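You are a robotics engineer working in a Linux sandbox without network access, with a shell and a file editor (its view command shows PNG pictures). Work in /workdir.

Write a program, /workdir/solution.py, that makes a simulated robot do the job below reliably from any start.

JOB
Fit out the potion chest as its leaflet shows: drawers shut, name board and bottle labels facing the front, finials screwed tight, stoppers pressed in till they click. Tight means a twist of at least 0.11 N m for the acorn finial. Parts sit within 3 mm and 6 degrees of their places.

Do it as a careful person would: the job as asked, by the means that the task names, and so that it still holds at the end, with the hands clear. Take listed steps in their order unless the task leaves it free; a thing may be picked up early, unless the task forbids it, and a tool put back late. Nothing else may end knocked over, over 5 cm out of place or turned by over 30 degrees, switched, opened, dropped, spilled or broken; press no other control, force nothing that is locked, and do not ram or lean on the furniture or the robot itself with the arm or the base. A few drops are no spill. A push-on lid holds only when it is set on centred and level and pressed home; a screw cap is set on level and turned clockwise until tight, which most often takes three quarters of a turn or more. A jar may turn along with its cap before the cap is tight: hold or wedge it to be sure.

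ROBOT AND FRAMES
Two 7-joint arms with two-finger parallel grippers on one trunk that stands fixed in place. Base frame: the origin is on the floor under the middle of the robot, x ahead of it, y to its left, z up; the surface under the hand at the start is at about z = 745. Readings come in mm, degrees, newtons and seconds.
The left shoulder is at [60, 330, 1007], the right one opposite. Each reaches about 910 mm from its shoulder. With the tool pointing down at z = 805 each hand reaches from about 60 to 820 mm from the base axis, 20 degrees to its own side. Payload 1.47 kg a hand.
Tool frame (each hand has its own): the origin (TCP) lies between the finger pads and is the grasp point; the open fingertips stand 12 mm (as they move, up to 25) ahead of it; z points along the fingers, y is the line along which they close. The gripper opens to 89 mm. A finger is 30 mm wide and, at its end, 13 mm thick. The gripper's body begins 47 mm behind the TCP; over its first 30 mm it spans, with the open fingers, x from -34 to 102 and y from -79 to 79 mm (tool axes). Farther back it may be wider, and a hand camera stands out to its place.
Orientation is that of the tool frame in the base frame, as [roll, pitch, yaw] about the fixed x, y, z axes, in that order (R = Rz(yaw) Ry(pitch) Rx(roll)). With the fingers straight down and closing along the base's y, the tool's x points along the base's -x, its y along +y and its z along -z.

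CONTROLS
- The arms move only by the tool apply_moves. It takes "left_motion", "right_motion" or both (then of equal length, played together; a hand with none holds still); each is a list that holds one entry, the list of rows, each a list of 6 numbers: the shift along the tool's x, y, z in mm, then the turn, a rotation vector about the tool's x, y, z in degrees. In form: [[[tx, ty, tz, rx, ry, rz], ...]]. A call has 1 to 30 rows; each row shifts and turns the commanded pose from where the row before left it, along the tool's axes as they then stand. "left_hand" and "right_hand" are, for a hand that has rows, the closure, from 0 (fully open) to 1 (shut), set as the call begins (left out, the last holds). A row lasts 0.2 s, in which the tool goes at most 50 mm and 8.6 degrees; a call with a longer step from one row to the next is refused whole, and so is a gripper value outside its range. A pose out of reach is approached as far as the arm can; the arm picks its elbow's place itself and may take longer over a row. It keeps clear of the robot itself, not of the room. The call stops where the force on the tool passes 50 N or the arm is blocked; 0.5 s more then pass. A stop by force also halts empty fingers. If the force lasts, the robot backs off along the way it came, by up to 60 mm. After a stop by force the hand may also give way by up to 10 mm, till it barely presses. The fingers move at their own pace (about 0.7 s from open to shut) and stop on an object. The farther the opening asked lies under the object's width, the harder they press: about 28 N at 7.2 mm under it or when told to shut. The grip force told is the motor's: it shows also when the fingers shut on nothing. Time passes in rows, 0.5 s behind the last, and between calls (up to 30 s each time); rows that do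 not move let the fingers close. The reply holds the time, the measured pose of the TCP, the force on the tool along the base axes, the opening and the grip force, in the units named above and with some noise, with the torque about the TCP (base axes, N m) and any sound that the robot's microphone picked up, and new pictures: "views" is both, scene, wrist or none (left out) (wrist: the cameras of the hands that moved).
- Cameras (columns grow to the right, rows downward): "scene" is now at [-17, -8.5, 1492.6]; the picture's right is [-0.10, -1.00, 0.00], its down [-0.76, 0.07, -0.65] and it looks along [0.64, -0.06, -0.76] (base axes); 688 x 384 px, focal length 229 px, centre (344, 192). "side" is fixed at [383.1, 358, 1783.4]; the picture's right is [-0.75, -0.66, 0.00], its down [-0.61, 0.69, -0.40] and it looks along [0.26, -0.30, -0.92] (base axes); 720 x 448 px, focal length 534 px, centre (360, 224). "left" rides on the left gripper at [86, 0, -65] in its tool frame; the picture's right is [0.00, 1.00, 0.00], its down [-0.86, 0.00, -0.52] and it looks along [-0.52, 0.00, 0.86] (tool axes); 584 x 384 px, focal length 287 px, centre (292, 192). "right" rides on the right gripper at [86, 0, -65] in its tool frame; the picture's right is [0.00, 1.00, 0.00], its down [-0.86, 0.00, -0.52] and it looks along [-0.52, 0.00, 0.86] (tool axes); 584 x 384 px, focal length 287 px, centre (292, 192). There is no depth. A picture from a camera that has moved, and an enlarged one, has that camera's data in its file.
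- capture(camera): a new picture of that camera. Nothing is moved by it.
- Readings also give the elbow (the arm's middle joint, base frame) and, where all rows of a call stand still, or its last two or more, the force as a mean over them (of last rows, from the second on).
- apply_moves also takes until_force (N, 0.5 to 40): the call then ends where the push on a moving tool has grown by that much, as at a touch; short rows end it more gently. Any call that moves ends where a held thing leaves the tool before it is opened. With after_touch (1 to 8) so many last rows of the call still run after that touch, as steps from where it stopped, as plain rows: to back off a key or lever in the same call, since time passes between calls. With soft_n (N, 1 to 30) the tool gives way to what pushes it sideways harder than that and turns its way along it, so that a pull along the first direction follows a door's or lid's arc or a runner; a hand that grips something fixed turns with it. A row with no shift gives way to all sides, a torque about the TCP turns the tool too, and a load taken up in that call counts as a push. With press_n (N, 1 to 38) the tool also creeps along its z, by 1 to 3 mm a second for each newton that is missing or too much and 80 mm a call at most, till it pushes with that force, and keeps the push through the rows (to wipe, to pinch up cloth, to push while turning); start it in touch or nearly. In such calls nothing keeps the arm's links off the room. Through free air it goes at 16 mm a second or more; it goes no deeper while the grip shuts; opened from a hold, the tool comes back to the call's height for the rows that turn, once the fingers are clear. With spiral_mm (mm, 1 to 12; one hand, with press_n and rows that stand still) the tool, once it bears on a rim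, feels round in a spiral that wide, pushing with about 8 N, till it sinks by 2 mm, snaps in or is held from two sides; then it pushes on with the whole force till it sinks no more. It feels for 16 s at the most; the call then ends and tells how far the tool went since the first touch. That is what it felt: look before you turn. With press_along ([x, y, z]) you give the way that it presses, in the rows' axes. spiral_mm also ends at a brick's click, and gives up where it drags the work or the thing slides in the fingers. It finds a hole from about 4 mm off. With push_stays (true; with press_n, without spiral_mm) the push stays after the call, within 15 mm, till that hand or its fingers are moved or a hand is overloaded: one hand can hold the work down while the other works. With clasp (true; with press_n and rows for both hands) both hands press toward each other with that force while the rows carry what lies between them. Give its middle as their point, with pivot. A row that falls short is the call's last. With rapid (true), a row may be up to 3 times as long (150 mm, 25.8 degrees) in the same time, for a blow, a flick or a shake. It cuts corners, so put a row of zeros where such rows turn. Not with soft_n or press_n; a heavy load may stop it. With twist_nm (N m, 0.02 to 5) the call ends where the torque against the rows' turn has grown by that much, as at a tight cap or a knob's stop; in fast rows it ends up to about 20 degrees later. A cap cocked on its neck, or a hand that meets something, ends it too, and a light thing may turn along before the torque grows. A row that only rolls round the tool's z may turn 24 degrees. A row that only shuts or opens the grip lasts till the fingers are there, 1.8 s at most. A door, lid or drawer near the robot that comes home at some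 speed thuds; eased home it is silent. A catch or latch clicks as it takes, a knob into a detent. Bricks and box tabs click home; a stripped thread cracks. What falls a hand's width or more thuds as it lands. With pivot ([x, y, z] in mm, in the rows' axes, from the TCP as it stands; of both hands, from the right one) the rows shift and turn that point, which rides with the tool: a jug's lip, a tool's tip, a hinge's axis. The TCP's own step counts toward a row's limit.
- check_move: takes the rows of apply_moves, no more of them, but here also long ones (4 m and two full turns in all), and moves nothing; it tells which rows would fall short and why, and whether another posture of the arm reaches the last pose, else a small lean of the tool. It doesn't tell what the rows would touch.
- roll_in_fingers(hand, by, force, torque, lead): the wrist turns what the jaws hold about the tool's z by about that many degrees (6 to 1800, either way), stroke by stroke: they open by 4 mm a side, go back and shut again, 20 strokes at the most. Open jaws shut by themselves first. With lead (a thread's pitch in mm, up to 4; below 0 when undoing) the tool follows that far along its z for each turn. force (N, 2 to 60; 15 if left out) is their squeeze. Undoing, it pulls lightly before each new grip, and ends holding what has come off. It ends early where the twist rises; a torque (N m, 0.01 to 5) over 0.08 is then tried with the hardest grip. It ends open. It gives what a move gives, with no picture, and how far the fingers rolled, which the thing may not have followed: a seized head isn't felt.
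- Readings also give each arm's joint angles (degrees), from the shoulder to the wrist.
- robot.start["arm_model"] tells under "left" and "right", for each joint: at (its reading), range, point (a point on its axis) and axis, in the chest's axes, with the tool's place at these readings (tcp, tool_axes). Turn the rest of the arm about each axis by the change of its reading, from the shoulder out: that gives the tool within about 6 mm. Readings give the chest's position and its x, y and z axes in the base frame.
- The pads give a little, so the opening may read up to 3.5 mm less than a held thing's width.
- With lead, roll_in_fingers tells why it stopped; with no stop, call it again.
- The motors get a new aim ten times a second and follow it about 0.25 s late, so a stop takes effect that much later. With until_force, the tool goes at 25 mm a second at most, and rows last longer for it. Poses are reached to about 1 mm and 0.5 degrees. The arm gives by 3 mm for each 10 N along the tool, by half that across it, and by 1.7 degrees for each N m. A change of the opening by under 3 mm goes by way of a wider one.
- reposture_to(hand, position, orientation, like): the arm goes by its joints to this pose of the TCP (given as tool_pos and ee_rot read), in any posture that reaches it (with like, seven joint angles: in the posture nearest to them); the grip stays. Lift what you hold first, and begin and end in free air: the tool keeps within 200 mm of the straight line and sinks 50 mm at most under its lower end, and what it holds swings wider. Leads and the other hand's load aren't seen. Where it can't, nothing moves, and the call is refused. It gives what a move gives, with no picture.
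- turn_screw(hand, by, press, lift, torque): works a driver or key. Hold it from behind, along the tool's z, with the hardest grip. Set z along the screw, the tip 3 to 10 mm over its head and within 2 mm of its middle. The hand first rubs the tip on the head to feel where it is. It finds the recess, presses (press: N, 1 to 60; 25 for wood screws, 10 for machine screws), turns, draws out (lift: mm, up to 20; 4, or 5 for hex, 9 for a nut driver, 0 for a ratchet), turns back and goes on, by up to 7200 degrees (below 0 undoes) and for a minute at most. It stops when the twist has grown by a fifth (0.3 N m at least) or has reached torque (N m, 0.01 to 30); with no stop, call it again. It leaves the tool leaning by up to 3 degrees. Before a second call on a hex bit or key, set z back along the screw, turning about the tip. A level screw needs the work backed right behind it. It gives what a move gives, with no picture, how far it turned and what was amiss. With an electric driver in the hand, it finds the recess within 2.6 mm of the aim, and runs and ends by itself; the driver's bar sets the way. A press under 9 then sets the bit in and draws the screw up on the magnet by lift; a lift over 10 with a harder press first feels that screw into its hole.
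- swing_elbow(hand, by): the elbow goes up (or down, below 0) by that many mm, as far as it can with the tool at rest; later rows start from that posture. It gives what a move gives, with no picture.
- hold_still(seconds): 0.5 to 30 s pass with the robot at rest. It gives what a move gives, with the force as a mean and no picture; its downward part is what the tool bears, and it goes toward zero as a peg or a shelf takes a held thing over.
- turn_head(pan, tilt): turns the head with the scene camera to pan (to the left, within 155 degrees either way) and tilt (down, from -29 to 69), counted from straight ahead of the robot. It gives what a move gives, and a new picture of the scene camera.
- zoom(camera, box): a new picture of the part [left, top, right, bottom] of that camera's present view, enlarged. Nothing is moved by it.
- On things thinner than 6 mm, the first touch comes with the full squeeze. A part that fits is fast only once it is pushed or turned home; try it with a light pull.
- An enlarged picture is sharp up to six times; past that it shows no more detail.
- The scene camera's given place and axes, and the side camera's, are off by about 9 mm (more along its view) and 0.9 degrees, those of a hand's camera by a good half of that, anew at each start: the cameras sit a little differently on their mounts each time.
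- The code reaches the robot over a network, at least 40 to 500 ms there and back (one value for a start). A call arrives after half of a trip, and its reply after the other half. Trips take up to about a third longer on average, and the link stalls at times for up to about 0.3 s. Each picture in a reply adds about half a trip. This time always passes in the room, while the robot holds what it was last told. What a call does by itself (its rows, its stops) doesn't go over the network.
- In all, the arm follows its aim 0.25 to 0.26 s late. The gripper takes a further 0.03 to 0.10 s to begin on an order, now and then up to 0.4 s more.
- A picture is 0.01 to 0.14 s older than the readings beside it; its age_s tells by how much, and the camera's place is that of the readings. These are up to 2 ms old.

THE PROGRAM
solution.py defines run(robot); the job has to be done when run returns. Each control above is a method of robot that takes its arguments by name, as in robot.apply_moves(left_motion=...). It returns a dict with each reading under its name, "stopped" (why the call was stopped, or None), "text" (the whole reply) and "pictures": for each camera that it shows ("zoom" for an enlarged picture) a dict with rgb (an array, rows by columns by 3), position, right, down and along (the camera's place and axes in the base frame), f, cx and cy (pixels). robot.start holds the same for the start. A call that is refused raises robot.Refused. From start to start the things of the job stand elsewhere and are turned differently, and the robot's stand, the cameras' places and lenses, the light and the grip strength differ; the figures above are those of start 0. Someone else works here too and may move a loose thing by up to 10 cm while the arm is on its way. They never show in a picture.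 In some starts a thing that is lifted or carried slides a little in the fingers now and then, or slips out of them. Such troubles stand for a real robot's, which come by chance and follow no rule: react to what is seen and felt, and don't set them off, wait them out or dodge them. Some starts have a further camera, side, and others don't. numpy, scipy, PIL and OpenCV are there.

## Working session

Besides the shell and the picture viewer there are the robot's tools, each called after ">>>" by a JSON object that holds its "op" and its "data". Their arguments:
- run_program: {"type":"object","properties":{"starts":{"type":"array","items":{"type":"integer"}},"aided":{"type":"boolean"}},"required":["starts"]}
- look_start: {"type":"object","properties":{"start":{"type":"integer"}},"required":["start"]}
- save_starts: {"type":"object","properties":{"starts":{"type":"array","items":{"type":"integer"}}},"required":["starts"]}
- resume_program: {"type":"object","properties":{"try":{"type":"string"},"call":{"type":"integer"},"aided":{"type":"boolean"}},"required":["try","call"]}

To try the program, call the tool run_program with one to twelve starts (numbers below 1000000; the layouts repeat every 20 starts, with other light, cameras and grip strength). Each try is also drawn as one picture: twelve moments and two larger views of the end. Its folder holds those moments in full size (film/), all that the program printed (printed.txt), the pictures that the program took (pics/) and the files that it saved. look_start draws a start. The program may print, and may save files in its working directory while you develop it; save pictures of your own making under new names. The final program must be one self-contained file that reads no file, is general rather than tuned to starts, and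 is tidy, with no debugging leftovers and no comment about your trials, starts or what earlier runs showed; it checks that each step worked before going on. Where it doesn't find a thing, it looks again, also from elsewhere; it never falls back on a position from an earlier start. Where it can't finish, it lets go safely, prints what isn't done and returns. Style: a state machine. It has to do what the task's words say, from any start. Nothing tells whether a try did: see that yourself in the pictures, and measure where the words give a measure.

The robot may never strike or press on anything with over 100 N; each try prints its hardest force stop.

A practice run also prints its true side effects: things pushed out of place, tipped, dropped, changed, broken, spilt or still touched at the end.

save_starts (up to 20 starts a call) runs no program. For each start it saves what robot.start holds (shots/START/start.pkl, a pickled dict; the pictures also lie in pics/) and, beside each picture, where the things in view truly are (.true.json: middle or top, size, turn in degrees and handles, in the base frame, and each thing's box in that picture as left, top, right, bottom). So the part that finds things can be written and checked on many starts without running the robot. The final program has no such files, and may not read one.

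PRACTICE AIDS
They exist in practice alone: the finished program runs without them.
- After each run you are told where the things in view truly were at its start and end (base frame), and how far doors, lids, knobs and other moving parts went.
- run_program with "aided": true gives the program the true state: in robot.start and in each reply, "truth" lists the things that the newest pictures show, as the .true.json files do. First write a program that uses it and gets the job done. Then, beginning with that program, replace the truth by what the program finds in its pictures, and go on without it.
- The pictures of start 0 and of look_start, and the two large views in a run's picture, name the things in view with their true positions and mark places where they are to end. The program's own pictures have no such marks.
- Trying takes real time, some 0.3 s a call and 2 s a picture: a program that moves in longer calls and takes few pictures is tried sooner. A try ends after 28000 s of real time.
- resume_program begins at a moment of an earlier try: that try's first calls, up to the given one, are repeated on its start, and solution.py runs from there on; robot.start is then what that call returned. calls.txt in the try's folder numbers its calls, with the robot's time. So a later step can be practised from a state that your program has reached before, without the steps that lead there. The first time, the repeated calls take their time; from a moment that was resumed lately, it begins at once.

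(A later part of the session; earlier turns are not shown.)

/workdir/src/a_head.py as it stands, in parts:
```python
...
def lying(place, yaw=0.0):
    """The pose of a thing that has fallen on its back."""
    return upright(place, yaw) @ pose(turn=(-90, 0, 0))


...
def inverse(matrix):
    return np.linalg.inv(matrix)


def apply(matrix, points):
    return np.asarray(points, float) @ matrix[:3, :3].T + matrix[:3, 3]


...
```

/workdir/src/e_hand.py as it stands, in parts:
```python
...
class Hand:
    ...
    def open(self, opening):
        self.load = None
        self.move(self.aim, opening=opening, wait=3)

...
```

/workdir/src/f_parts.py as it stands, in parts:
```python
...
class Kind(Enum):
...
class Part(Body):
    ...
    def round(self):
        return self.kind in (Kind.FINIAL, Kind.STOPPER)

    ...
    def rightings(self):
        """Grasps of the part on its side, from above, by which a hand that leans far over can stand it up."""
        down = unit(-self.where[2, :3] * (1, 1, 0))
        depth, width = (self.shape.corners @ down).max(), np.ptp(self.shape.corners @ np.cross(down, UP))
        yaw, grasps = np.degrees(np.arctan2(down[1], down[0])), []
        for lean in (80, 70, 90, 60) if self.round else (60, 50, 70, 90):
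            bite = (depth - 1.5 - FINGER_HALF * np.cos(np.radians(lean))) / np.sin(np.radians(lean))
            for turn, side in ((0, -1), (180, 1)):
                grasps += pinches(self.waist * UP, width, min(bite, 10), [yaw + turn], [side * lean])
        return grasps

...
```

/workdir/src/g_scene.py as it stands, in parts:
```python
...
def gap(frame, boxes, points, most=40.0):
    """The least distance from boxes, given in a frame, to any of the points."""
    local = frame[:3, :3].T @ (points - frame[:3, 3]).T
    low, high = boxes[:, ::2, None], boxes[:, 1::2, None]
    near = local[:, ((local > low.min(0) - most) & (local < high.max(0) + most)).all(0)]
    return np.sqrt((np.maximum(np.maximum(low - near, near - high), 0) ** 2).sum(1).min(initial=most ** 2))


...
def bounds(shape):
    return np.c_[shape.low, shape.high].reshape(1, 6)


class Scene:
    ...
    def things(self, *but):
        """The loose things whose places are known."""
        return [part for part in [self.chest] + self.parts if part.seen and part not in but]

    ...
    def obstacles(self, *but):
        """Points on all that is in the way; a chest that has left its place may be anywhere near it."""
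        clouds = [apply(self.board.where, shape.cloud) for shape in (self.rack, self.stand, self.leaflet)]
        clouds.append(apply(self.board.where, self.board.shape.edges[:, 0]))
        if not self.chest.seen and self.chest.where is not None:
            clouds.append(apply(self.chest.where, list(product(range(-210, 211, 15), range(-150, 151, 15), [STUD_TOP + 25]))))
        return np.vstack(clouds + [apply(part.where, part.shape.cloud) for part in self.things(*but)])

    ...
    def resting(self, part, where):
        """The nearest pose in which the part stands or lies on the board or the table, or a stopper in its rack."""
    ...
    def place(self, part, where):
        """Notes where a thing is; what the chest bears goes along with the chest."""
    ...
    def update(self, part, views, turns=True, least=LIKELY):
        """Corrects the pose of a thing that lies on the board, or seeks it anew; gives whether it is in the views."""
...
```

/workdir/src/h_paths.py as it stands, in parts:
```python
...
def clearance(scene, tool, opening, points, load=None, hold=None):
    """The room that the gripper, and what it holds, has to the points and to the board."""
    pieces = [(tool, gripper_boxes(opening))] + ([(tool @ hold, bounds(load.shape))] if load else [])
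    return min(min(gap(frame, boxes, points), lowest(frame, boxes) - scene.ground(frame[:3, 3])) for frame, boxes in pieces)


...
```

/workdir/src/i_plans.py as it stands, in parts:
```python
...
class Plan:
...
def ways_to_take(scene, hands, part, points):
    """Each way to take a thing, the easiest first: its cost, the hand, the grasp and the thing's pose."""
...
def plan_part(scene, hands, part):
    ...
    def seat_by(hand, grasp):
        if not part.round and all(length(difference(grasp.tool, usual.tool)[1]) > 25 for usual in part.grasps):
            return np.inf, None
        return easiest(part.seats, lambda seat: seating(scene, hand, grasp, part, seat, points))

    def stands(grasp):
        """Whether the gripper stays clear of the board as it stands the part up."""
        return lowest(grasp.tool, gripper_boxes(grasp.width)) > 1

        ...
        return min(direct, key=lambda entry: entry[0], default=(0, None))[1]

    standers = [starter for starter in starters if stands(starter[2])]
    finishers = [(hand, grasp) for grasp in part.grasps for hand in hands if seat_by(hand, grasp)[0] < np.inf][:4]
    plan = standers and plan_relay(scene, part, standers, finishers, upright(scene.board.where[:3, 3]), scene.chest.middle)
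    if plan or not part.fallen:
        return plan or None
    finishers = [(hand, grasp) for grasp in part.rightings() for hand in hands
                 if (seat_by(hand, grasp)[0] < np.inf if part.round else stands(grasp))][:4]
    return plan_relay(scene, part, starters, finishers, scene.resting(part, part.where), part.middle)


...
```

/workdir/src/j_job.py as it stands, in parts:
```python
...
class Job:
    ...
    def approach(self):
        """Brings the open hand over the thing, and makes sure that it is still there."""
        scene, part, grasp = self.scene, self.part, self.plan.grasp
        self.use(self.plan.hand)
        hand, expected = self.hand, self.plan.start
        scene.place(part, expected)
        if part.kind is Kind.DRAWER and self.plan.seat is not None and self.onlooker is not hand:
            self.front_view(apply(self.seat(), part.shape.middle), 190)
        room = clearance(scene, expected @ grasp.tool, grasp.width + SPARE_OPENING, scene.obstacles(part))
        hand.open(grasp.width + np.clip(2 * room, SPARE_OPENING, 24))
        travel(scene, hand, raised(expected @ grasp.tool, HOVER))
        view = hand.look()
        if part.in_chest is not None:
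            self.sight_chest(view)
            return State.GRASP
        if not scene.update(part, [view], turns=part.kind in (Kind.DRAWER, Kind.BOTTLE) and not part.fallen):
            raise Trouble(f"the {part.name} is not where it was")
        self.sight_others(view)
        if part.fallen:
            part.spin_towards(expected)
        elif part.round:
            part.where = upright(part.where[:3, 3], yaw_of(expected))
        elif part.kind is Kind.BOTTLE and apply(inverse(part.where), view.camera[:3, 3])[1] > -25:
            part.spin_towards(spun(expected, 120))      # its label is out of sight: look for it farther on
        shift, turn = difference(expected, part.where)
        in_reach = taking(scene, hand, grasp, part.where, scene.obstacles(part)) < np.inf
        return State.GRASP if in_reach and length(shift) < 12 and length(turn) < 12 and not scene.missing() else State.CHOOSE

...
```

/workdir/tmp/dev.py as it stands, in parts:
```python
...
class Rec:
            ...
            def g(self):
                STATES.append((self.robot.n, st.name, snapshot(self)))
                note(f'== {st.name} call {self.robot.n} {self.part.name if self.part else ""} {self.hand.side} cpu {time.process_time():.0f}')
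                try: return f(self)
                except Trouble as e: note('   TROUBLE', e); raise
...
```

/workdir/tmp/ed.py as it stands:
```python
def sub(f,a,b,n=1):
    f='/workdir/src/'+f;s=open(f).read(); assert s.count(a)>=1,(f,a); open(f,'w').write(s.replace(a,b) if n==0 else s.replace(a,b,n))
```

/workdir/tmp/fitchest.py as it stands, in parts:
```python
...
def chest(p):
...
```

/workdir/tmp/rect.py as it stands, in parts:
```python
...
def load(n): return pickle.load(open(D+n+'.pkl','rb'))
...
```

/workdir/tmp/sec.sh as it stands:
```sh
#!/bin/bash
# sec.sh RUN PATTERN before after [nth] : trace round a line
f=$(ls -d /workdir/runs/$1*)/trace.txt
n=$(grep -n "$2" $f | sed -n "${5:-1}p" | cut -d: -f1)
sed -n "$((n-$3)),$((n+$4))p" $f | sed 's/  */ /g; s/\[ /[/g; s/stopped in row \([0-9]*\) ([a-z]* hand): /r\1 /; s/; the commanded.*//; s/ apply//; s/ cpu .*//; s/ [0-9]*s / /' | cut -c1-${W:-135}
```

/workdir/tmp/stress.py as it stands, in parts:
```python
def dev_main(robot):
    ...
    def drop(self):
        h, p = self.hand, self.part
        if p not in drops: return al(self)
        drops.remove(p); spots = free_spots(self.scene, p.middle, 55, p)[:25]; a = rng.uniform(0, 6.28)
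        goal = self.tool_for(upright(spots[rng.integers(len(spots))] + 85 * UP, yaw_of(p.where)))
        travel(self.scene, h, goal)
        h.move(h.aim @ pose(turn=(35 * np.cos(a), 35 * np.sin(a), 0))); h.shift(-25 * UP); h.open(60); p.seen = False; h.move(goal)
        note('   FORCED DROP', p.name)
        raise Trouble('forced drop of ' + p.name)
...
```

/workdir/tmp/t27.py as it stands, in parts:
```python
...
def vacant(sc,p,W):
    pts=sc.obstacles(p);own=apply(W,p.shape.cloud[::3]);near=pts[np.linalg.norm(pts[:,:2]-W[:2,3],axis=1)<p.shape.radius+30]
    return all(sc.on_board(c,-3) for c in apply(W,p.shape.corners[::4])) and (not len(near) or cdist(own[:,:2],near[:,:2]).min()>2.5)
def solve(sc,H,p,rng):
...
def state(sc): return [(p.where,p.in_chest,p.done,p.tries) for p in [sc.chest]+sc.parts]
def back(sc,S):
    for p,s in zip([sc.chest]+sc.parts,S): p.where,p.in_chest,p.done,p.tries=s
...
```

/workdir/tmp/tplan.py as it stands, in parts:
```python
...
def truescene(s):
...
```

>>> {"op": "run_program", "data": {"starts": [101,103,104,105,108,120], "aided": true}}

```text
start 101: the program ran to its end; ended at 1150 s after 499 calls; force stops 0; side effects: none; picture: runs/036_start101/film.png
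truly, at the start (base frame, mm): potion chest middle [514.0, -278.0, 854.0], turned -90.0 degrees; pink chest drawer middle [315.0, 18.0, 773.0], turned -90.0 degrees; cream chest drawer middle [315.0, -77.0, 773.0], turned -90.0 degrees; blue chest drawer middle [316.0, 113.0, 773.0], turned -90.0 degrees; potions name board middle [548.0, 12.0, 783.0], turned -90.0 degrees; purple potion bottle middle [448.0, 42.0, 789.0], turned -65.0 degrees; teal potion bottle middle [490.0, -37.0, 789.0], turned 173.0 degrees; orange potion bottle middle [489.0, 104.0, 789.0], turned -65.0 degrees; red potion bottle middle [407.0, -37.0, 789.0], turned -70.0 degrees; acorn finial middle [462.0, -111.0, 770.0], turned 153.0 degrees; acorn finial middle [517.0, -108.0, 770.0], turned 90.0 degrees; cork stopper middle [276.0, -187.0, 770.0], turned 90.0 degrees; cork stopper middle [276.0, -247.0, 770.0], turned 90.0 degrees; cork stopper middle [276.0, -307.0, 770.0], turned 90.0 degrees; cork stopper middle [275.0, -367.0, 770.0], turned 90.0 degrees; chest project board middle [412.0, -137.0, 755.0], turned -90.0 degrees
truly, at the end (base frame, mm): potion chest middle [518.0, -278.0, 854.0], turned -90.0 degrees; pink chest drawer middle [509.0, -211.0, 789.0], turned -90.0 degrees; cream chest drawer middle [509.0, -278.0, 789.0], turned -90.0 degrees; blue chest drawer middle [509.0, -344.0, 789.0], turned -90.0 degrees; potions name board middle [556.0, -278.0, 931.0], turned -90.0 degrees; purple potion bottle middle [448.0, 42.0, 789.0], turned -65.0 degrees; teal potion bottle middle [490.0, -37.0, 789.0], turned 173.0 degrees; orange potion bottle middle [489.0, 104.0, 789.0], turned -65.0 degrees; red potion bottle middle [407.0, -38.0, 789.0], turned -70.0 degrees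; acorn finial middle [555.0, -180.0, 961.0], turned 127.0 degrees; acorn finial middle [548.0, -317.0, 844.0], turned 63.0 degrees; cork stopper middle [277.0, -187.0, 770.0], turned 90.0 degrees; cork stopper middle [276.0, -247.0, 770.0], turned 90.0 degrees; cork stopper middle [276.0, -307.0, 770.0], turned 90.0 degrees; cork stopper middle [275.0, -367.0, 770.0], turned 90.0 degrees; purple t-shirt middle [431.0, -638.0, 783.0]
align: forced drop of right finial
insert: the right finial does not go in
grasp: the right finial is not between the fingers
approach: the right finial is not where it was
approach: the right finial is not where it was
approach: the right finial is not where it was
approach: the right finial is not where it was
approach: the right finial is not where it was
approach: the right finial is not where it was
approach: the right finial is not where it was
there is no way to fit the right finial
not done: right finial, purple bottle, teal bottle, orange bottle, red bottle, purple bottle's stopper, teal bottle's stopper, orange bottle's stopper, red bottle's stopper
real 1359 cpu 138 sim 1150 calls 499

start 103: the program ran to its end; ended at 1811 s after 642 calls; force stops 0; side effects: none; picture: runs/036_start103/film.png
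truly, at the start (base frame, mm): potion chest middle [574.0, -281.0, 854.0], turned -88.0 degrees; pink chest drawer middle [366.0, 8.0, 773.0], turned -88.0 degrees; cream chest drawer middle [368.0, -87.0, 773.0], turned -88.0 degrees; blue chest drawer middle [363.0, 103.0, 773.0], turned -88.0 degrees; potions name board middle [598.0, 10.0, 783.0], turned -88.0 degrees; purple potion bottle middle [495.0, 24.0, 789.0], turned 154.0 degrees; teal potion bottle middle [524.0, -32.0, 789.0], turned -118.0 degrees; orange potion bottle middle [520.0, 108.0, 789.0], turned -103.0 degrees; red potion bottle middle [460.0, -44.0, 789.0], turned -68.0 degrees; acorn finial middle [509.0, -125.0, 770.0], turned -73.0 degrees; acorn finial middle [572.0, -111.0, 770.0], turned 92.0 degrees; cork stopper middle [334.0, -198.0, 770.0], turned 92.0 degrees; cork stopper middle [336.0, -258.0, 770.0], turned 92.0 degrees; cork stopper middle [337.0, -318.0, 770.0], turned 92.0 degrees; cork stopper middle [339.0, -378.0, 770.0], turned 92.0 degrees; chest project board middle [467.0, -144.0, 755.0], turned -88.0 degrees
truly, at the end (base frame, mm): potion chest middle [578.0, -279.0, 854.0], turned -88.0 degrees; pink chest drawer middle [568.0, -213.0, 789.0], turned -88.0 degrees; cream chest drawer middle [570.0, -279.0, 789.0], turned -88.0 degrees; blue chest drawer middle [572.0, -345.0, 789.0], turned -88.0 degrees; potions name board middle [616.0, -278.0, 931.0], turned -88.0 degrees; purple potion bottle middle [562.0, -204.0, 853.0], turned -88.0 degrees; teal potion bottle middle [563.0, -254.0, 853.0], turned -89.0 degrees; orange potion bottle middle [565.0, -304.0, 853.0], turned -88.0 degrees; red potion bottle middle [566.0, -354.0, 853.0], turned -87.0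 degrees; acorn finial middle [614.0, -180.0, 961.0], turned -108.0 degrees; acorn finial middle [619.0, -375.0, 961.0], turned -147.0 degrees; cork stopper middle [562.0, -204.0, 892.0], turned -56.0 degrees; cork stopper middle [563.0, -254.0, 892.0], turned -119.0 degrees; cork stopper middle [565.0, -304.0, 892.0], turned -88.0 degrees; cork stopper middle [566.0, -354.0, 892.0], turned -66.0 degrees; sign letter a middle [337.0, 497.0, 751.0], turned -70.0 degrees
align: forced drop of left finial
align: forced drop of purple bottle
align: forced drop of purple bottle's stopper
press: forced loss
the chest is fitted out
real 1898 cpu 152 sim 1811 calls 642

start 104: the program ran to its end; ended at 1178 s after 411 calls; force stops 0; side effects: none; picture: runs/036_start104/film.png
truly, at the start (base frame, mm): potion chest middle [564.0, -203.0, 854.0], turned -89.0 degrees; pink chest drawer middle [360.0, 89.0, 773.0], turned -89.0 degrees; cream chest drawer middle [362.0, -6.0, 773.0], turned -89.0 degrees; blue chest drawer middle [359.0, 184.0, 773.0], turned -89.0 degrees; potions name board middle [593.0, 87.0, 783.0], turned -89.0 degrees; purple potion bottle middle [493.0, 116.0, 789.0], turned -64.0 degrees; teal potion bottle middle [518.0, 46.0, 789.0], turned -119.0 degrees; orange potion bottle middle [517.0, 186.0, 789.0], turned -104.0 degrees; red potion bottle middle [456.0, 48.0, 789.0], turned 29.0 degrees; acorn finial middle [489.0, -34.0, 770.0], turned 91.0 degrees; acorn finial middle [551.0, -26.0, 770.0], turned -79.0 degrees; cork stopper middle [325.0, -116.0, 770.0], turned 91.0 degrees; cork stopper middle [326.0, -176.0, 770.0], turned 91.0 degrees; cork stopper middle [327.0, -236.0, 770.0], turned 91.0 degrees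; cork stopper middle [327.0, -296.0, 770.0], turned 91.0 degrees; chest project board middle [460.0, -65.0, 755.0], turned -89.0 degrees
truly, at the end (base frame, mm): potion chest middle [566.0, -203.0, 854.0], turned -89.0 degrees; pink chest drawer middle [556.0, -137.0, 789.0], turned -89.0 degrees; cream chest drawer middle [557.0, -204.0, 789.0], turned -89.0 degrees; blue chest drawer middle [559.0, -269.0, 789.0], turned -89.0 degrees; potions name board middle [604.0, -203.0, 931.0], turned -89.0 degrees; purple potion bottle middle [493.0, 116.0, 789.0], turned -64.0 degrees; teal potion bottle middle [519.0, 46.0, 789.0], turned -119.0 degrees; orange potion bottle middle [517.0, 186.0, 789.0], turned -104.0 degrees; red potion bottle middle [457.0, 48.0, 789.0], turned 29.0 degrees; acorn finial middle [602.0, -105.0, 961.0], turned 137.0 degrees; acorn finial middle [606.0, -300.0, 961.0], turned -132.0 degrees; cork stopper middle [325.0, -116.0, 770.0], turned 91.0 degrees; cork stopper middle [326.0, -176.0, 770.0], turned 91.0 degrees; cork stopper middle [327.0, -236.0, 770.0], turned 91.0 degrees; cork stopper middle [327.0, -296.0, 770.0], turned 91.0 degrees; purple t-shirt middle [481.0, -538.0, 783.0]
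grasp: the cream drawer is not between the fingers
align: forced drop of left finial
align: the chest is not where it was
there is no way to fit the purple bottle
not done: purple bottle, teal bottle, orange bottle, red bottle, purple bottle's stopper, teal bottle's stopper, orange bottle's stopper, red bottle's stopper
real 1325 cpu 129 sim 1178 calls 411

start 105: the program ran to its end; ended at 1177 s after 411 calls; force stops 0; side effects: none; picture: runs/036_start105/film.png
truly, at the start (base frame, mm): potion chest middle [566.0, -179.0, 854.0], turned -88.0 degrees; pink chest drawer middle [356.0, 110.0, 773.0], turned -88.0 degrees; cream chest drawer middle [359.0, 15.0, 773.0], turned -88.0 degrees; blue chest drawer middle [353.0, 205.0, 773.0], turned -88.0 degrees; potions name board middle [588.0, 112.0, 783.0], turned -88.0 degrees; purple potion bottle middle [506.0, 147.0, 789.0], turned -130.0 degrees; teal potion bottle middle [515.0, 70.0, 789.0], turned -118.0 degrees; orange potion bottle middle [510.0, 210.0, 789.0], turned -103.0 degrees; red potion bottle middle [450.0, 58.0, 789.0], turned -68.0 degrees; acorn finial middle [487.0, -11.0, 770.0], turned 92.0 degrees; acorn finial middle [562.0, -9.0, 770.0], turned 92.0 degrees; cork stopper middle [325.0, -97.0, 770.0], turned 92.0 degrees; cork stopper middle [327.0, -157.0, 770.0], turned 92.0 degrees; cork stopper middle [329.0, -216.0, 770.0], turned 92.0 degrees; cork stopper middle [331.0, -276.0, 770.0], turned 92.0 degrees; chest project board middle [458.0, -42.0, 755.0], turned -88.0 degrees
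truly, at the end (base frame, mm): potion chest middle [569.0, -178.0, 854.0], turned -88.0 degrees; pink chest drawer middle [557.0, -112.0, 789.0], turned -88.0 degrees; cream chest drawer middle [560.0, -178.0, 789.0], turned -87.0 degrees; blue chest drawer middle [563.0, -244.0, 789.0], turned -88.0 degrees; potions name board middle [606.0, -176.0, 931.0], turned -88.0 degrees; purple potion bottle middle [506.0, 147.0, 789.0], turned -130.0 degrees; teal potion bottle middle [515.0, 70.0, 789.0], turned -118.0 degrees; orange potion bottle middle [510.0, 210.0, 789.0], turned -103.0 degrees; red potion bottle middle [450.0, 58.0, 789.0], turned -68.0 degrees; acorn finial middle [603.0, -79.0, 961.0], turned 114.0 degrees; acorn finial middle [611.0, -274.0, 961.0], turned 84.0 degrees; cork stopper middle [325.0, -97.0, 770.0], turned 92.0 degrees; cork stopper middle [327.0, -157.0, 770.0], turned 92.0 degrees; cork stopper middle [329.0, -217.0, 770.0], turned 92.0 degrees; cork stopper middle [331.0, -276.0, 770.0], turned 92.0 degrees; purple t-shirt middle [481.0, -538.0, 783.0]
align: forced drop of left finial
align: the right hand cannot reach its place
there is no way to fit the purple bottle
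not done: purple bottle, teal bottle, orange bottle, red bottle, purple bottle's stopper, teal bottle's stopper, orange bottle's stopper, red bottle's stopper
real 1324 cpu 117 sim 1176 calls 411

start 108: the program ran to its end; ended at 957 s after 401 calls; force stops 0; side effects: none; picture: runs/036_start108/film.png
truly, at the start (base frame, mm): potion chest middle [520.0, -80.0, 854.0], turned -90.0 degrees; pink chest drawer middle [319.0, 215.0, 773.0], turned -90.0 degrees; cream chest drawer middle [319.0, 120.0, 773.0], turned -90.0 degrees; blue chest drawer middle [319.0, 310.0, 773.0], turned -90.0 degrees; potions name board middle [552.0, 210.0, 783.0], turned -90.0 degrees; purple potion bottle middle [452.0, 240.0, 789.0], turned -65.0 degrees; teal potion bottle middle [477.0, 170.0, 789.0], turned -120.0 degrees; orange potion bottle middle [477.0, 310.0, 789.0], turned -105.0 degrees; red potion bottle middle [406.0, 172.0, 789.0], turned 50.0 degrees; acorn finial middle [447.0, 90.0, 770.0], turned 90.0 degrees; acorn finial middle [509.0, 82.0, 770.0], turned 140.0 degrees; cork stopper middle [282.0, 10.0, 770.0], turned 90.0 degrees; cork stopper middle [282.0, -50.0, 770.0], turned 90.0 degrees; cork stopper middle [282.0, -110.0, 770.0], turned 90.0 degrees; cork stopper middle [282.0, -170.0, 770.0], turned 90.0 degrees; chest project board middle [417.0, 60.0, 755.0], turned -90.0 degrees
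truly, at the end (base frame, mm): potion chest middle [522.0, -80.0, 854.0], turned -90.0 degrees; pink chest drawer middle [513.0, -14.0, 789.0], turned -90.0 degrees; cream chest drawer middle [513.0, -80.0, 789.0], turned -90.0 degrees; blue chest drawer middle [513.0, -146.0, 789.0], turned -90.0 degrees; potions name board middle [560.0, -80.0, 931.0], turned -90.0 degrees; purple potion bottle middle [452.0, 240.0, 789.0], turned -65.0 degrees; teal potion bottle middle [477.0, 170.0, 789.0], turned -120.0 degrees; orange potion bottle middle [477.0, 310.0, 789.0], turned -105.0 degrees; red potion bottle middle [406.0, 172.0, 789.0], turned 50.0 degrees; acorn finial middle [434.0, 50.0, 766.0], turned 169.0 degrees; acorn finial middle [509.0, 82.0, 770.0], turned 140.0 degrees; cork stopper middle [282.0, 10.0, 770.0], turned 90.0 degrees; cork stopper middle [282.0, -50.0, 770.0], turned 90.0 degrees; cork stopper middle [282.0, -110.0, 770.0], turned 90.0 degrees; cork stopper middle [282.0, -170.0, 770.0], turned 90.0 degrees; folded green t-shirt middle [407.0, 505.0, 776.0], turned -89.0 degrees
align: forced drop of left finial
align: the chest is not where it was
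align: the chest is not where it was
align: the chest is not where it was
align: the chest is not where it was
align: the chest is not where it was
align: the left finial met something on its way to the chest
not done: left finial, right finial, purple bottle, teal bottle, orange bottle, red bottle, purple bottle's stopper, teal bottle's stopper, orange bottle's stopper, red bottle's stopper
real 1159 cpu 124 sim 957 calls 401

start 120: the program ran to its end; ended at 1109 s after 431 calls; force stops 0; side effects: none; picture: runs/036_start120/film.png
truly, at the start (base frame, mm): potion chest middle [683.0, -133.0, 854.0], turned -87.0 degrees; pink chest drawer middle [469.0, 152.0, 773.0], turned -87.0 degrees; cream chest drawer middle [473.0, 57.0, 773.0], turned -87.0 degrees; blue chest drawer middle [464.0, 247.0, 773.0], turned -87.0 degrees; potions name board middle [701.0, 158.0, 783.0], turned -87.0 degrees; purple potion bottle middle [600.0, 183.0, 789.0], turned -62.0 degrees; teal potion bottle middle [628.0, 115.0, 789.0], turned -117.0 degrees; orange potion bottle middle [621.0, 255.0, 789.0], turned -102.0 degrees; red potion bottle middle [567.0, 88.0, 789.0], turned 34.0 degrees; acorn finial middle [609.0, 41.0, 770.0], turned 110.0 degrees; acorn finial middle [677.0, 37.0, 770.0], turned 93.0 degrees; cork stopper middle [441.0, -55.0, 770.0], turned 93.0 degrees; cork stopper middle [444.0, -115.0, 770.0], turned 93.0 degrees; cork stopper middle [447.0, -175.0, 770.0], turned 93.0 degrees; cork stopper middle [450.0, -234.0, 770.0], turned 93.0 degrees; chest project board middle [574.0, 2.0, 755.0], turned -87.0 degrees
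truly, at the end (base frame, mm): potion chest middle [568.0, -139.0, 854.0], turned -88.0 degrees; pink chest drawer middle [558.0, -73.0, 789.0], turned -88.0 degrees; cream chest drawer middle [560.0, -139.0, 789.0], turned -88.0 degrees; blue chest drawer middle [561.0, -205.0, 789.0], turned -88.0 degrees; potions name board middle [606.0, -137.0, 931.0], turned -88.0 degrees; purple potion bottle middle [600.0, 183.0, 789.0], turned -62.0 degrees; teal potion bottle middle [628.0, 115.0, 789.0], turned -117.0 degrees; orange potion bottle middle [621.0, 255.0, 789.0], turned -102.0 degrees; red potion bottle middle [567.0, 88.0, 789.0], turned 34.0 degrees; acorn finial middle [662.0, -25.0, 766.0], turned -87.0 degrees; acorn finial middle [677.0, 37.0, 770.0], turned 93.0 degrees; cork stopper middle [441.0, -55.0, 770.0], turned 93.0 degrees; cork stopper middle [444.0, -115.0, 770.0], turned 93.0 degrees; cork stopper middle [447.0, -175.0, 770.0], turned 93.0 degrees; cork stopper middle [450.0, -234.0, 770.0], turned 93.0 degrees; sign letter a middle [437.0, 647.0, 751.0], turned -70.0 degrees
grasp: the pink drawer is not between the fingers
align: forced drop of left finial
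align: the chest is not where it was
align: the chest is not where it was
align: the chest is not where it was
align: the chest is not where it was
align: the chest is not where it was
screw: the left finial does not tighten
grasp: the left finial is not between the fingers
there is no way to fit the left finial
not done: left finial, right finial, purple bottle, teal bottle, orange bottle, red bottle, purple bottle's stopper, teal bottle's stopper, orange bottle's stopper, red bottle's stopper
real 1243 cpu 141 sim 1109 calls 431
```

```bash
cd /workdir/tmp; W=140 ./sec.sh 036_start108 "FORCED DROP" 0 75 1 | grep -v "^[0-9]* repos" | cut -c1-130
```

```text
 FORCED DROP left finial
== RECOVER call 245 left finial left
246 l [394.9 -0.1 870. ] F [0.3 -0.5 0.3] w 72.2 J7 4.6 
== CHOOSE call 246 left finial left
== SEARCH call 246 left finial left
247 l [395. -0.1 870. ] F [-0.6 0.7 -0.9] w 88.9 J7 4.6 
249 capture left 
 fit left finial 0.96 [5.1 -0.39 0. ] [-0. 0. -0.41] @ [344.41 -25.32 770.61] -0.4
 fit left finial 1.51 [0.27 0. 0.04] [-0. -0.69 -0. ] @ [339.95 -20.18 767.11] 0.7
== CHOOSE call 249 left finial left
== APPROACH call 249 left finial left
250 l [279.4 1.1 1000.5] F [-0.4 -0.1 0.4] w 33.8 J7 -115.6 
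252 capture left 
 fit left finial 1.43 [0.45 0. -1.12] [-0. 0.08 0. ] @ [340.42 -21.29 767.11] 0.6
== GRASP call 252 left finial left
253 l [340.8 -20.9 859.5] F [-0.5 0.4 0.6] w 33.8 J7 -37.9 
254 l [340.8 -20.5 782.2] F [-0.3 0. 0.5] w 33.8 J7 -37.9 3.0 
255 capture left [('acorn finial', [341.0, -21.0, 766.0], 171.0, 93)] 
 fit left finial 1.24 [0.06 0. 0.01] [-0. 0.5 0. ] @ [340.47 -21.28 767.11] 0.1
256 l [340.7 -20.7 782.4] F [0.6 0.6 0.3] w 33.8 J7 -38.3 
257 l [340.8 -20.8 781.9] F [-0.6 0.1 -0.2] w 23.8 J7 -38.3 
== LIFT call 257 left finial left
258 l [341.3 -19.7 860.3] F [0.3 0.4 -0.3] w 23.8 J7 -38.4 12 
259 capture left [('acorn finial', [341.0, -20.0, 844.0], 173.0, 93)] 
 fit left finial 1.19 [0.15 0. 0.15] [-0.03 0.01 0. ] @ [341.03 -19.83 845.11] 0.1
 fit left finial 1.20 [0.33 4.15 3.52] [11.01 -0.41 -0.13] @ [341.2 -16.46 840.96] 0.5
 hold [-0.15 -0.15 0. ] [-0. 0.03 0.01] true-est [0.17 0.03 1.11] 93 90
== ALIGN call 259 left finial left
264 capture left [('acorn finial', [559.0, 17.0, 996.0], 67.0, 3)] 
 fit chest 0.00 [-0. -0. 0.] [0. 0. 0.] @ [520.67 -79.36 854.61] -90.6
 fit chest 0.00 [-0. -0. 0.] [0. 0. 0.] @ [520.67 -79.36 854.61] -90.6
 TROUBLE the chest is not where it was
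== RECOVER call 264 left finial left
265 l [559.9 31. 1057.1] F [-0.2 0.2 -1.2] w 23.8 J7 49.5 12 
== CHOOSE call 265 left finial left
== SEARCH call 265 left finial left
267 REFUSED reposture_to it found no way there; nothing moved
268 l [382.7 -52.7 1046.6] F [0.1 0.8 -0.4] w 23.8 J7 -36.8 10 
269 l [369.9 -74.6 1116.2] F [-1. -0.5 -0.9] w 23.8 J7 -121.7 10 
271 capture left [('acorn finial', [373.0, -76.0, 1043.0], 115.0, 78)] 
 fit chest 1.32 [3.16 -1.78 -0. ] [0. 0. 5.53] @ [521.47 -79.77 854.61] -90.5
== CHOOSE call 271 left finial left
== SET_DOWN call 271 left finial left
273 capture left [('acorn finial', [376.0, -80.0, 844.0], 174.0, 93)] 
 fit left finial 1.26 [0.09 0. -0.25] [-0.02 0.01 0. ] @ [376.09 -80.1 845.3 ] -0.0
 fit left finial 1.17 [0.3 6.53 4.87] [9.39 -0.61 -0.08] @ [376.29 -74.95 838.79] 0.6
 hold [0.25 -0.09 0. ] [-0. 0.02 0.01] true-est [-0.1 0.09 1.3 ] 93 90
274 l [375.8 -79.7 785.6] F [-0.9 -0.2 -0.7] w 23.8 J7 -36.7 3.0 
275 l [376.6 -79.6 781.5] F [0.4 -0.2 0.7] w 23.8 J7 -36.8 3.0 ['r7 TOUCH
276 l [376.5 -79.5 781.5] F [-0.6 0. -0.1] w 34.1 J7 -36.8 
277 l [375.4 -77.5 860.8] F [0.2 0.1 -0.5] w 34.1 J7 -36.8 
== CHOOSE call 277 left finial left
== APPROACH call 277 left finial left
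278 l [375.6 -77.7 860.7] F [0.4 -0.5 0. ] w 34.1 J7 -36.8 
280 capture left 
 fit left finial 1.56 [0.18 0. -0.25] [-0. -0.51 -0. ] @ [376.7 -80.35 767.11] 0.5
== GRASP call 280 left finial left
281 l [377. -80.9 859.9] F [0.2 -0.7 0.2] w 34.1 J7 -36.7 
282 l [377.1 -81. 781.7] F [0.2 0.2 0.6] w 34.1 J7 -37.1 3.0 
283 capture left [('acorn finial', [377.0, -80.0, 766.0], 172.0, 93)] 
 fit left finial 1.28 [0.32 0. -0.06] [-0. 2.64 0. ] @ [377.02 -80.4 767.11] -2.1
284 l [377.2 -79.5 782.2] F [-0.4 0.1 -0.3] w 34.1 J7 -38.8 
285 l [377. -79.7 781.2] F [-0.3 0.3 -0.4] w 34.1 J7 -39.3 
286 l [377. -79.7 781.2] F [0. 0.2 0.3] w 23.8 J7 -39.3 
== LIFT call 286 left finial left
287 l [375.4 -80.5 860.3] F [0.2 -0.8 -0.4] w 23.8 J7 -39.0 12 
```

```bash
cd /workdir/tmp; cat > st.sh <<'E'
#!/bin/bash
# st.sh RUN [from call]: states and troubles only
grep -E "^== |TROUBLE|FORCED|REFUSED" /workdir/runs/$1*/trace.txt | awk -v from=${2:-0} '/^== /{if($4<from){skip=1;next}; skip=0; n=$5; for(i=6;i<=NF-3;i++) n=n" "$i; if($2=="CHOOSE"||$2=="RECOVER")next; if(n!=last&&$2=="APPROACH"){printf "\n[%s] ",n; last=n}; printf "%s%s ",substr($2,1,3),($2=="APPROACH"?$4 substr($(NF-2),1,1):""); next} !skip{$1=$1; printf "<%s> ",$0}'; echo
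E
chmod +x st.sh; for s in 101 103 104 105 120; do echo "--- $s"; ./st.sh 036_start$s 50 | grep "<\|finial" | cut -c1-600; done
```

```text
--- 101
[blue drawer] APP122r GRA <FORCED SPARE blue drawer [ 0. -40. 47.61] 0 True> LIF SET APP140l GRA LIF ALI INS SHU CHE 
[left finial] APP211r GRA <FORCED SPARE left finial [ 0. 7. 33.83] 0 False> LIF ALI INS APP238r GRA SCR CHE 
[right finial] APP255r GRA LIF <FORCED DROP right finial> SEA APP276r GRA LIF ALI INS <TROUBLE the right finial does not go in> SET APP370r GRA LIF ALI INS APP396r GRA <TROUBLE the right finial is not between the fingers> SEA APP410r <TROUBLE the right finial is not where it was> SEA APP421r <TROUBLE the right finial is not where it was> SEA APP433r <TROUBLE the right finial is not where it was> SEA APP446r <TROUBLE the right finial is not where it was> SEA APP459r <TROUBLE the right finial is not where it was> SEA APP472r <TROUBLE the right finial is not where it was> SEA APP485r <TROUBLE the
--- 103
[blue drawer] APP119r GRA <FORCED SPARE blue drawer [ 0. -40. 47.61] 0 True> LIF SET APP136l GRA LIF ALI INS SHU CHE 
[left finial] APP205r GRA LIF <FORCED DROP left finial> SEA APP229r GRA LIF ALI INS APP251l GRA SCR CHE 
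[right finial] APP269r GRA <FORCED SPARE right finial [ 0. 6.91 40.27] 18 False> LIF ALI INS APP314r GRA SCR CHE 
[purple bottle] APP332r GRA LIF <FORCED DROP purple bottle> SEA APP351r APP354r APP357r GRA LIF ALI INS CHE 
[red bottle] APP436r GRA <FORCED SPARE red bottle [-11.37 -6.57 83.77] 18 True> LIF SET APP453r GRA LIF ALI INS CHE 
[purple bottle's stopper] APP479r GRA LIF <FORCED DROP purple bottle's stopper> SEA APP499r GRA LIF ALI INS PRE CHE 
[orange bottle's stopper] APP562r GRA <FORCED SPARE orange bottle's stopper [ 0. 7. 41.95] 0 False> LIF ALI INS PRE CHE 
--- 104
[cream drawer] APP91r GRA <TROUBLE the cream drawer is not between the fingers> SEA APP104l GRA <FORCED SPARE cream drawer [ 0. -40. 47.61] 0 True> LIF SET APP119l GRA LIF ALI INS SHU CHE 
[left finial] APP221r GRA LIF <FORCED DROP left finial> SEA APP244r GRA LIF ALI <TROUBLE the chest is not where it was> SEA <268 REFUSED reposture_to it found no way there; nothing moved> SET APP280l GRA LIF ALI INS APP303l GRA SCR CHE 
[right finial] APP322r GRA <FORCED SPARE right finial [ 0. 7. 41.36] 0 False> LIF ALI INS APP354r GRA SCR CHE 
--- 105
[cream drawer] APP96r GRA <FORCED SPARE cream drawer [ 0. -40. 47.61] 0 True> LIF SET APP114l GRA LIF ALI INS SHU CHE 
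[left finial] APP224r GRA LIF <FORCED DROP left finial> SEA APP243r GRA LIF ALI <TROUBLE the right hand cannot reach its place> SET APP259r APP262r GRA LIF ALI INS APP286l GRA SCR CHE 
[right finial] APP303r GRA <FORCED SPARE right finial [ 0. -13.57 38.11] 18 False> LIF ALI INS APP331r GRA SCR CHE 
--- 120
GRA <TROUBLE the pink drawer is not between the fingers> SEA 
[blue drawer] APP135r GRA <FORCED SPARE blue drawer [ 0. 39.3 47.68] 0 True> LIF SET APP151l GRA LIF ALI INS SHU CHE 
[left finial] APP249l GRA LIF <FORCED DROP left finial> SEA APP281l APP284l GRA LIF ALI <TROUBLE the chest is not where it was> SEA <299 REFUSED reposture_to it found no way there; nothing moved> ALI <306 REFUSED reposture_to it found no way there; nothing moved> <TROUBLE the chest is not where it was> SEA <314 REFUSED reposture_to it found no way there; nothing moved> ALI <321 REFUSED reposture_to it found no way there; nothing moved> <TROUBLE the chest is not where it was> SEA <329 REFUSED reposture_to it found no way there; nothing moved> SET APP340l GRA LIF ALI <TROUBLE the chest is not wh
```

```bash
cd /workdir/tmp; for s in 104 105; do ./st.sh 036_start$s 300 | tail -n 2 | cut -c1-400; done; W=150 ./sec.sh 036_start104 "== GIVE_UP" 22 0 1; ./st.sh 036_start103 330 | cut -c1-200 | head -3
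```

```text
[right finial] APP322r GRA <FORCED SPARE right finial [ 0. 7. 41.36] 0 False> LIF ALI INS APP354r GRA SCR CHE 
[purple bottle] APP372r APP376l APP379l APP382l APP385l APP388l APP391l APP394l APP397l APP400l APP403l APP406l GIV FIN 
[right finial] APP303r GRA <FORCED SPARE right finial [ 0. -13.57 38.11] 18 False> LIF ALI INS APP331r GRA SCR CHE 
[purple bottle] APP349r APP354l APP357l APP363r APP366r APP373l APP380r APP383r APP390l APP393l APP399r APP402r GIV FIN 
399 repos l [499.8 115.9 918.3] F [0. -0.2 -0.2] w 43.7 J7 17.3 
400 capture left 
 fit purple bottle 1.39 [0.32 -0.31 -0. ] [-0. 0. 0.49] @ [492.59 115.74 788.96] -63.6
== CHOOSE call 400 purple bottle left
== APPROACH call 400 purple bottle left
401 l [499.8 116.1 918.1] F [0.5 0.3 0. ] w 43.7 J7 17.3 
402 repos l [492.6 116.2 920.2] F [-0.6 -0.1 -0.9] w 43.7 J7 -107.4 
403 capture left 
 fit purple bottle 1.33 [-0.14 -0.05 -0. ] [0. -0. -90.58] @ [492.59 115.6 788.96] -64.2
== CHOOSE call 403 purple bottle left
== APPROACH call 403 purple bottle left
404 l [492.7 116.2 920.2] F [-0.7 -1. 0.7] w 43.7 J7 -107.3 
405 repos l [498.7 115.5 918.4] F [0.2 0.4 0.5] w 43.7 J7 17.0 
406 capture left 
 fit purple bottle 1.37 [-0.22 -0.11 -0. ] [-0. 0. 91.76] @ [492.39 115.75 788.96] 27.6
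== CHOOSE call 406 purple bottle left
== APPROACH call 406 purple bottle left
407 l [499.2 115.4 918. ] F [0.2 0.4 0.2] w 43.7 J7 16.9 
408 repos l [492.8 116. 919.9] F [-0.4 0.8 0.4] w 43.7 J7 -105.7 
409 capture left 
 fit purple bottle 1.37 [0.44 -0.3 -0. ] [0. -0. -91.8] @ [492.92 115.69 788.96] -64.2
== CHOOSE call 409 purple bottle left
== GIVE_UP call 409 purple bottle left

[purple bottle] APP332r GRA LIF <FORCED DROP purple bottle> SEA APP351r APP354r APP357r GRA LIF ALI INS CHE 
[teal bottle] APP381r GRA LIF ALI INS CHE 
```

```bash
cd /workdir/tmp; python - <<'E'
from ed import sub
sub('f_parts.py','for lean in (80, 70, 90, 60) if self.round else (60, 50, 70, 90):','for lean in (80, 70, 90, 60) if self.kind is Kind.STOPPER else (60, 50, 70, 90):')
sub('i_plans.py','''        if not part.round and all(''','''        if part.kind is not Kind.STOPPER and all(''')
sub('i_plans.py','''                 if (seat_by(hand, grasp)[0] < np.inf if part.round else stands(grasp))][:4]''','''                 if stands(grasp) or seat_by(hand, grasp)[0] < np.inf][:4]''')
sub('j_job.py','''        if not scene.update(part, [view], turns=part.kind in (Kind.DRAWER, Kind.BOTTLE) and not part.fallen):
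''','''        turns = part.kind in (Kind.DRAWER, Kind.BOTTLE) and grasp in part.grasps
        if not scene.update(part, [view], turns):
''')
sub('j_job.py','''        elif part.kind is Kind.BOTTLE and apply(''','''        elif turns and part.kind is Kind.BOTTLE and apply(''')
E
sed -i 's/h.move(h.aim @ pose(turn=(35 \* np.cos(a), 35 \* np.sin(a), 0))); h.shift(-25 \* UP)/k = 48 if p.kind is Kind.BOTTLE else 35; h.move(h.aim @ pose(turn=(k * np.cos(a), k * np.sin(a), 0))); h.shift(-25 * UP)/' stress.py
cat > t30.py <<'E'
"fallen parts: plans at random places"
from t27 import *
rng=np.random.default_rng(int(sys.argv[1]))
for s in map(int,sys.argv[2:]):
    sc,H=truescene(s);out=f'{s}: '
    for p in sc.parts:
        if p.waist and rng.random()<.45:
            S=state(sc);t=time.time()
            for _ in range(200):
                W=sc.resting(p,lying(p.middle+(sc.chest.middle-p.middle)*rng.uniform(0,.6)+rng.normal(0,50,3)*(1,1,0),rng.uniform(0,360)))
                if vacant(sc,p,W): break
            sc.place(p,W);S1=state(sc);o,ok=solve(sc,H,p,rng);out+=f' {sc.parts.index(p)}{o.replace(p.name,"")}({time.time()-t:.0f}s)'
            if not ok: pickle.dump((s,S1,sc.parts.index(p)),open(f'fall_{sys.argv[1]}_{s}_{sc.parts.index(p)}.pkl','wb'))
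            back(sc,S)
        if not p.done: solve(sc,H,p,rng)
    print(out,flush=True)
E
rm -f fall_*; (timeout 560 python t30.py 1 1 3 4 5 8 9 > a.txt 2>&1 & timeout 560 python t30.py 1 0 2 7 12 13 16 > b.txt 2>&1; wait); cat a.txt b.txt
```

```text
1:  6 > >(2s) 7  FAIL(1s) 11(3s)
3:  4 > >(2s) 6 > >(2s) 10(2s) 13(1s)
4:  4 >(1s) 6  FAIL(71s) 7  FAIL(58s) 8 > >(26s) 9 >(1s) 10  FAIL(14s)
5:  6 >(3s) 9 >(1s) 11(2s) 12  FAIL(7s)
8:  4 > >(2s) 5 >(1s) 6 > >(2s) 8 > >(2s) 9 > >(2s) 13(1s)
9:  7 > >(2s) 8 >(1s) 9 >(1s)
0:  4 [right ] D > >(18s) 5 D >(8s) 9 >(2s) 11  FAIL(2s)
2:  8 >(1s) 9 >(1s) 11  FAIL(10s) 12(2s) 13(2s)
7:  4 D > >(6s) 6 >(1s) 9 >(1s) 11(2s) 12  FAIL(15s)
12:  5 [teal b]  FAIL(1s) 6  FAIL(86s) 8 >(2s) 9 > >(2s) 13(1s)
13:  7 >(1s) 8 >(1s) 9 >(1s)
16:  5 D > >(6s) 6 >(1s) 8 > >(2s) 9 >(1s) 12(3s) 13(2s)
```

```bash
cd /workdir/tmp; cat > t31.py <<'E'
from t27 import *
for f in sys.argv[1:]:
    s,S,i=pickle.load(open(f,'rb'));sc,H=truescene(s);back(sc,S);part=sc.parts[i];pts=sc.obstacles(part)
    b=inverse(sc.board.where);L=b@part.where
    near=sorted([(round(gap(part.where,bounds(part.shape),apply(p.where,p.shape.cloud),99)),p.name) for p in sc.things(part)]+[(round(gap(part.where,bounds(part.shape),apply(sc.board.where,x.cloud),99)),n) for x,n in((sc.rack,'rack'),(sc.stand,'stand'))])[:2]
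    print(f[5:-4],part.name[-10:],apply(L,part.shape.middle)[:2].round(),'axis',round(np.degrees(np.arctan2(L[1,2],L[0,2]))),near,'ways',len(ways_to_take(sc,H,part,pts)),'clear',[int(clearance(sc,part.where@g.tool,g.width+8,pts)) for g in part.rightings()])
E
python t31.py fall_*.pkl
```

```text
1_0_11 's stopper [111. -90.] axis -130 [(8, 'chest'), (12, 'rack')] ways 0 clear [0, 0, 0, 0, 0, 0, 0, 0]
1_12_5 ght finial [-19. 139.] axis -174 [(50, 'chest'), (53, 'stand')] ways 0 clear [0, 0, 0, 0, 0, 0, 0, 0]
1_12_6 ple bottle [-34. 110.] axis 110 [(31, 'stand'), (56, 'chest')] ways 0 clear [0, 0, 0, 0, 0, 1, 0, 0]
1_1_7 eal bottle [-84.  85.] axis 173 [(15, 'stand'), (64, 'red bottle')] ways 0 clear [0, 0, 0, 0, 0, 0, 0, 0]
1_2_11 's stopper [102.  20.] axis -45 [(18, 'chest'), (20, 'pink drawer')] ways 0 clear [0, 0, 0, 0, 0, 0, 0, 0]
1_4_10 's stopper [101.   8.] axis -29 [(24, 'pink drawer'), (27, 'chest')] ways 0 clear [0, 0, 0, 0, 0, 0, 0, 0]
1_4_6 ple bottle [-29.  88.] axis -46 [(26, 'chest'), (31, 'stand')] ways 0 clear [0, 0, 0, 0, 0, 0, 0, 0]
1_4_7 eal bottle [-16.  86.] axis -87 [(29, 'chest'), (45, 'pink drawer')] ways 0 clear [0, 0, 0, 0, 0, 0, 0, 0]
1_5_12 's stopper [64. 25.] axis -52 [(7, 'pink drawer'), (11, 'chest')] ways 0 clear [0, 0, 0, 0, 0, 0, 1, 1]
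1_7_12 's stopper [62.  2.] axis -48 [(15, 'pink drawer'), (24, 'chest')] ways 0 clear [0, 0, 0, 0, 0, 0, 0, 0]
```

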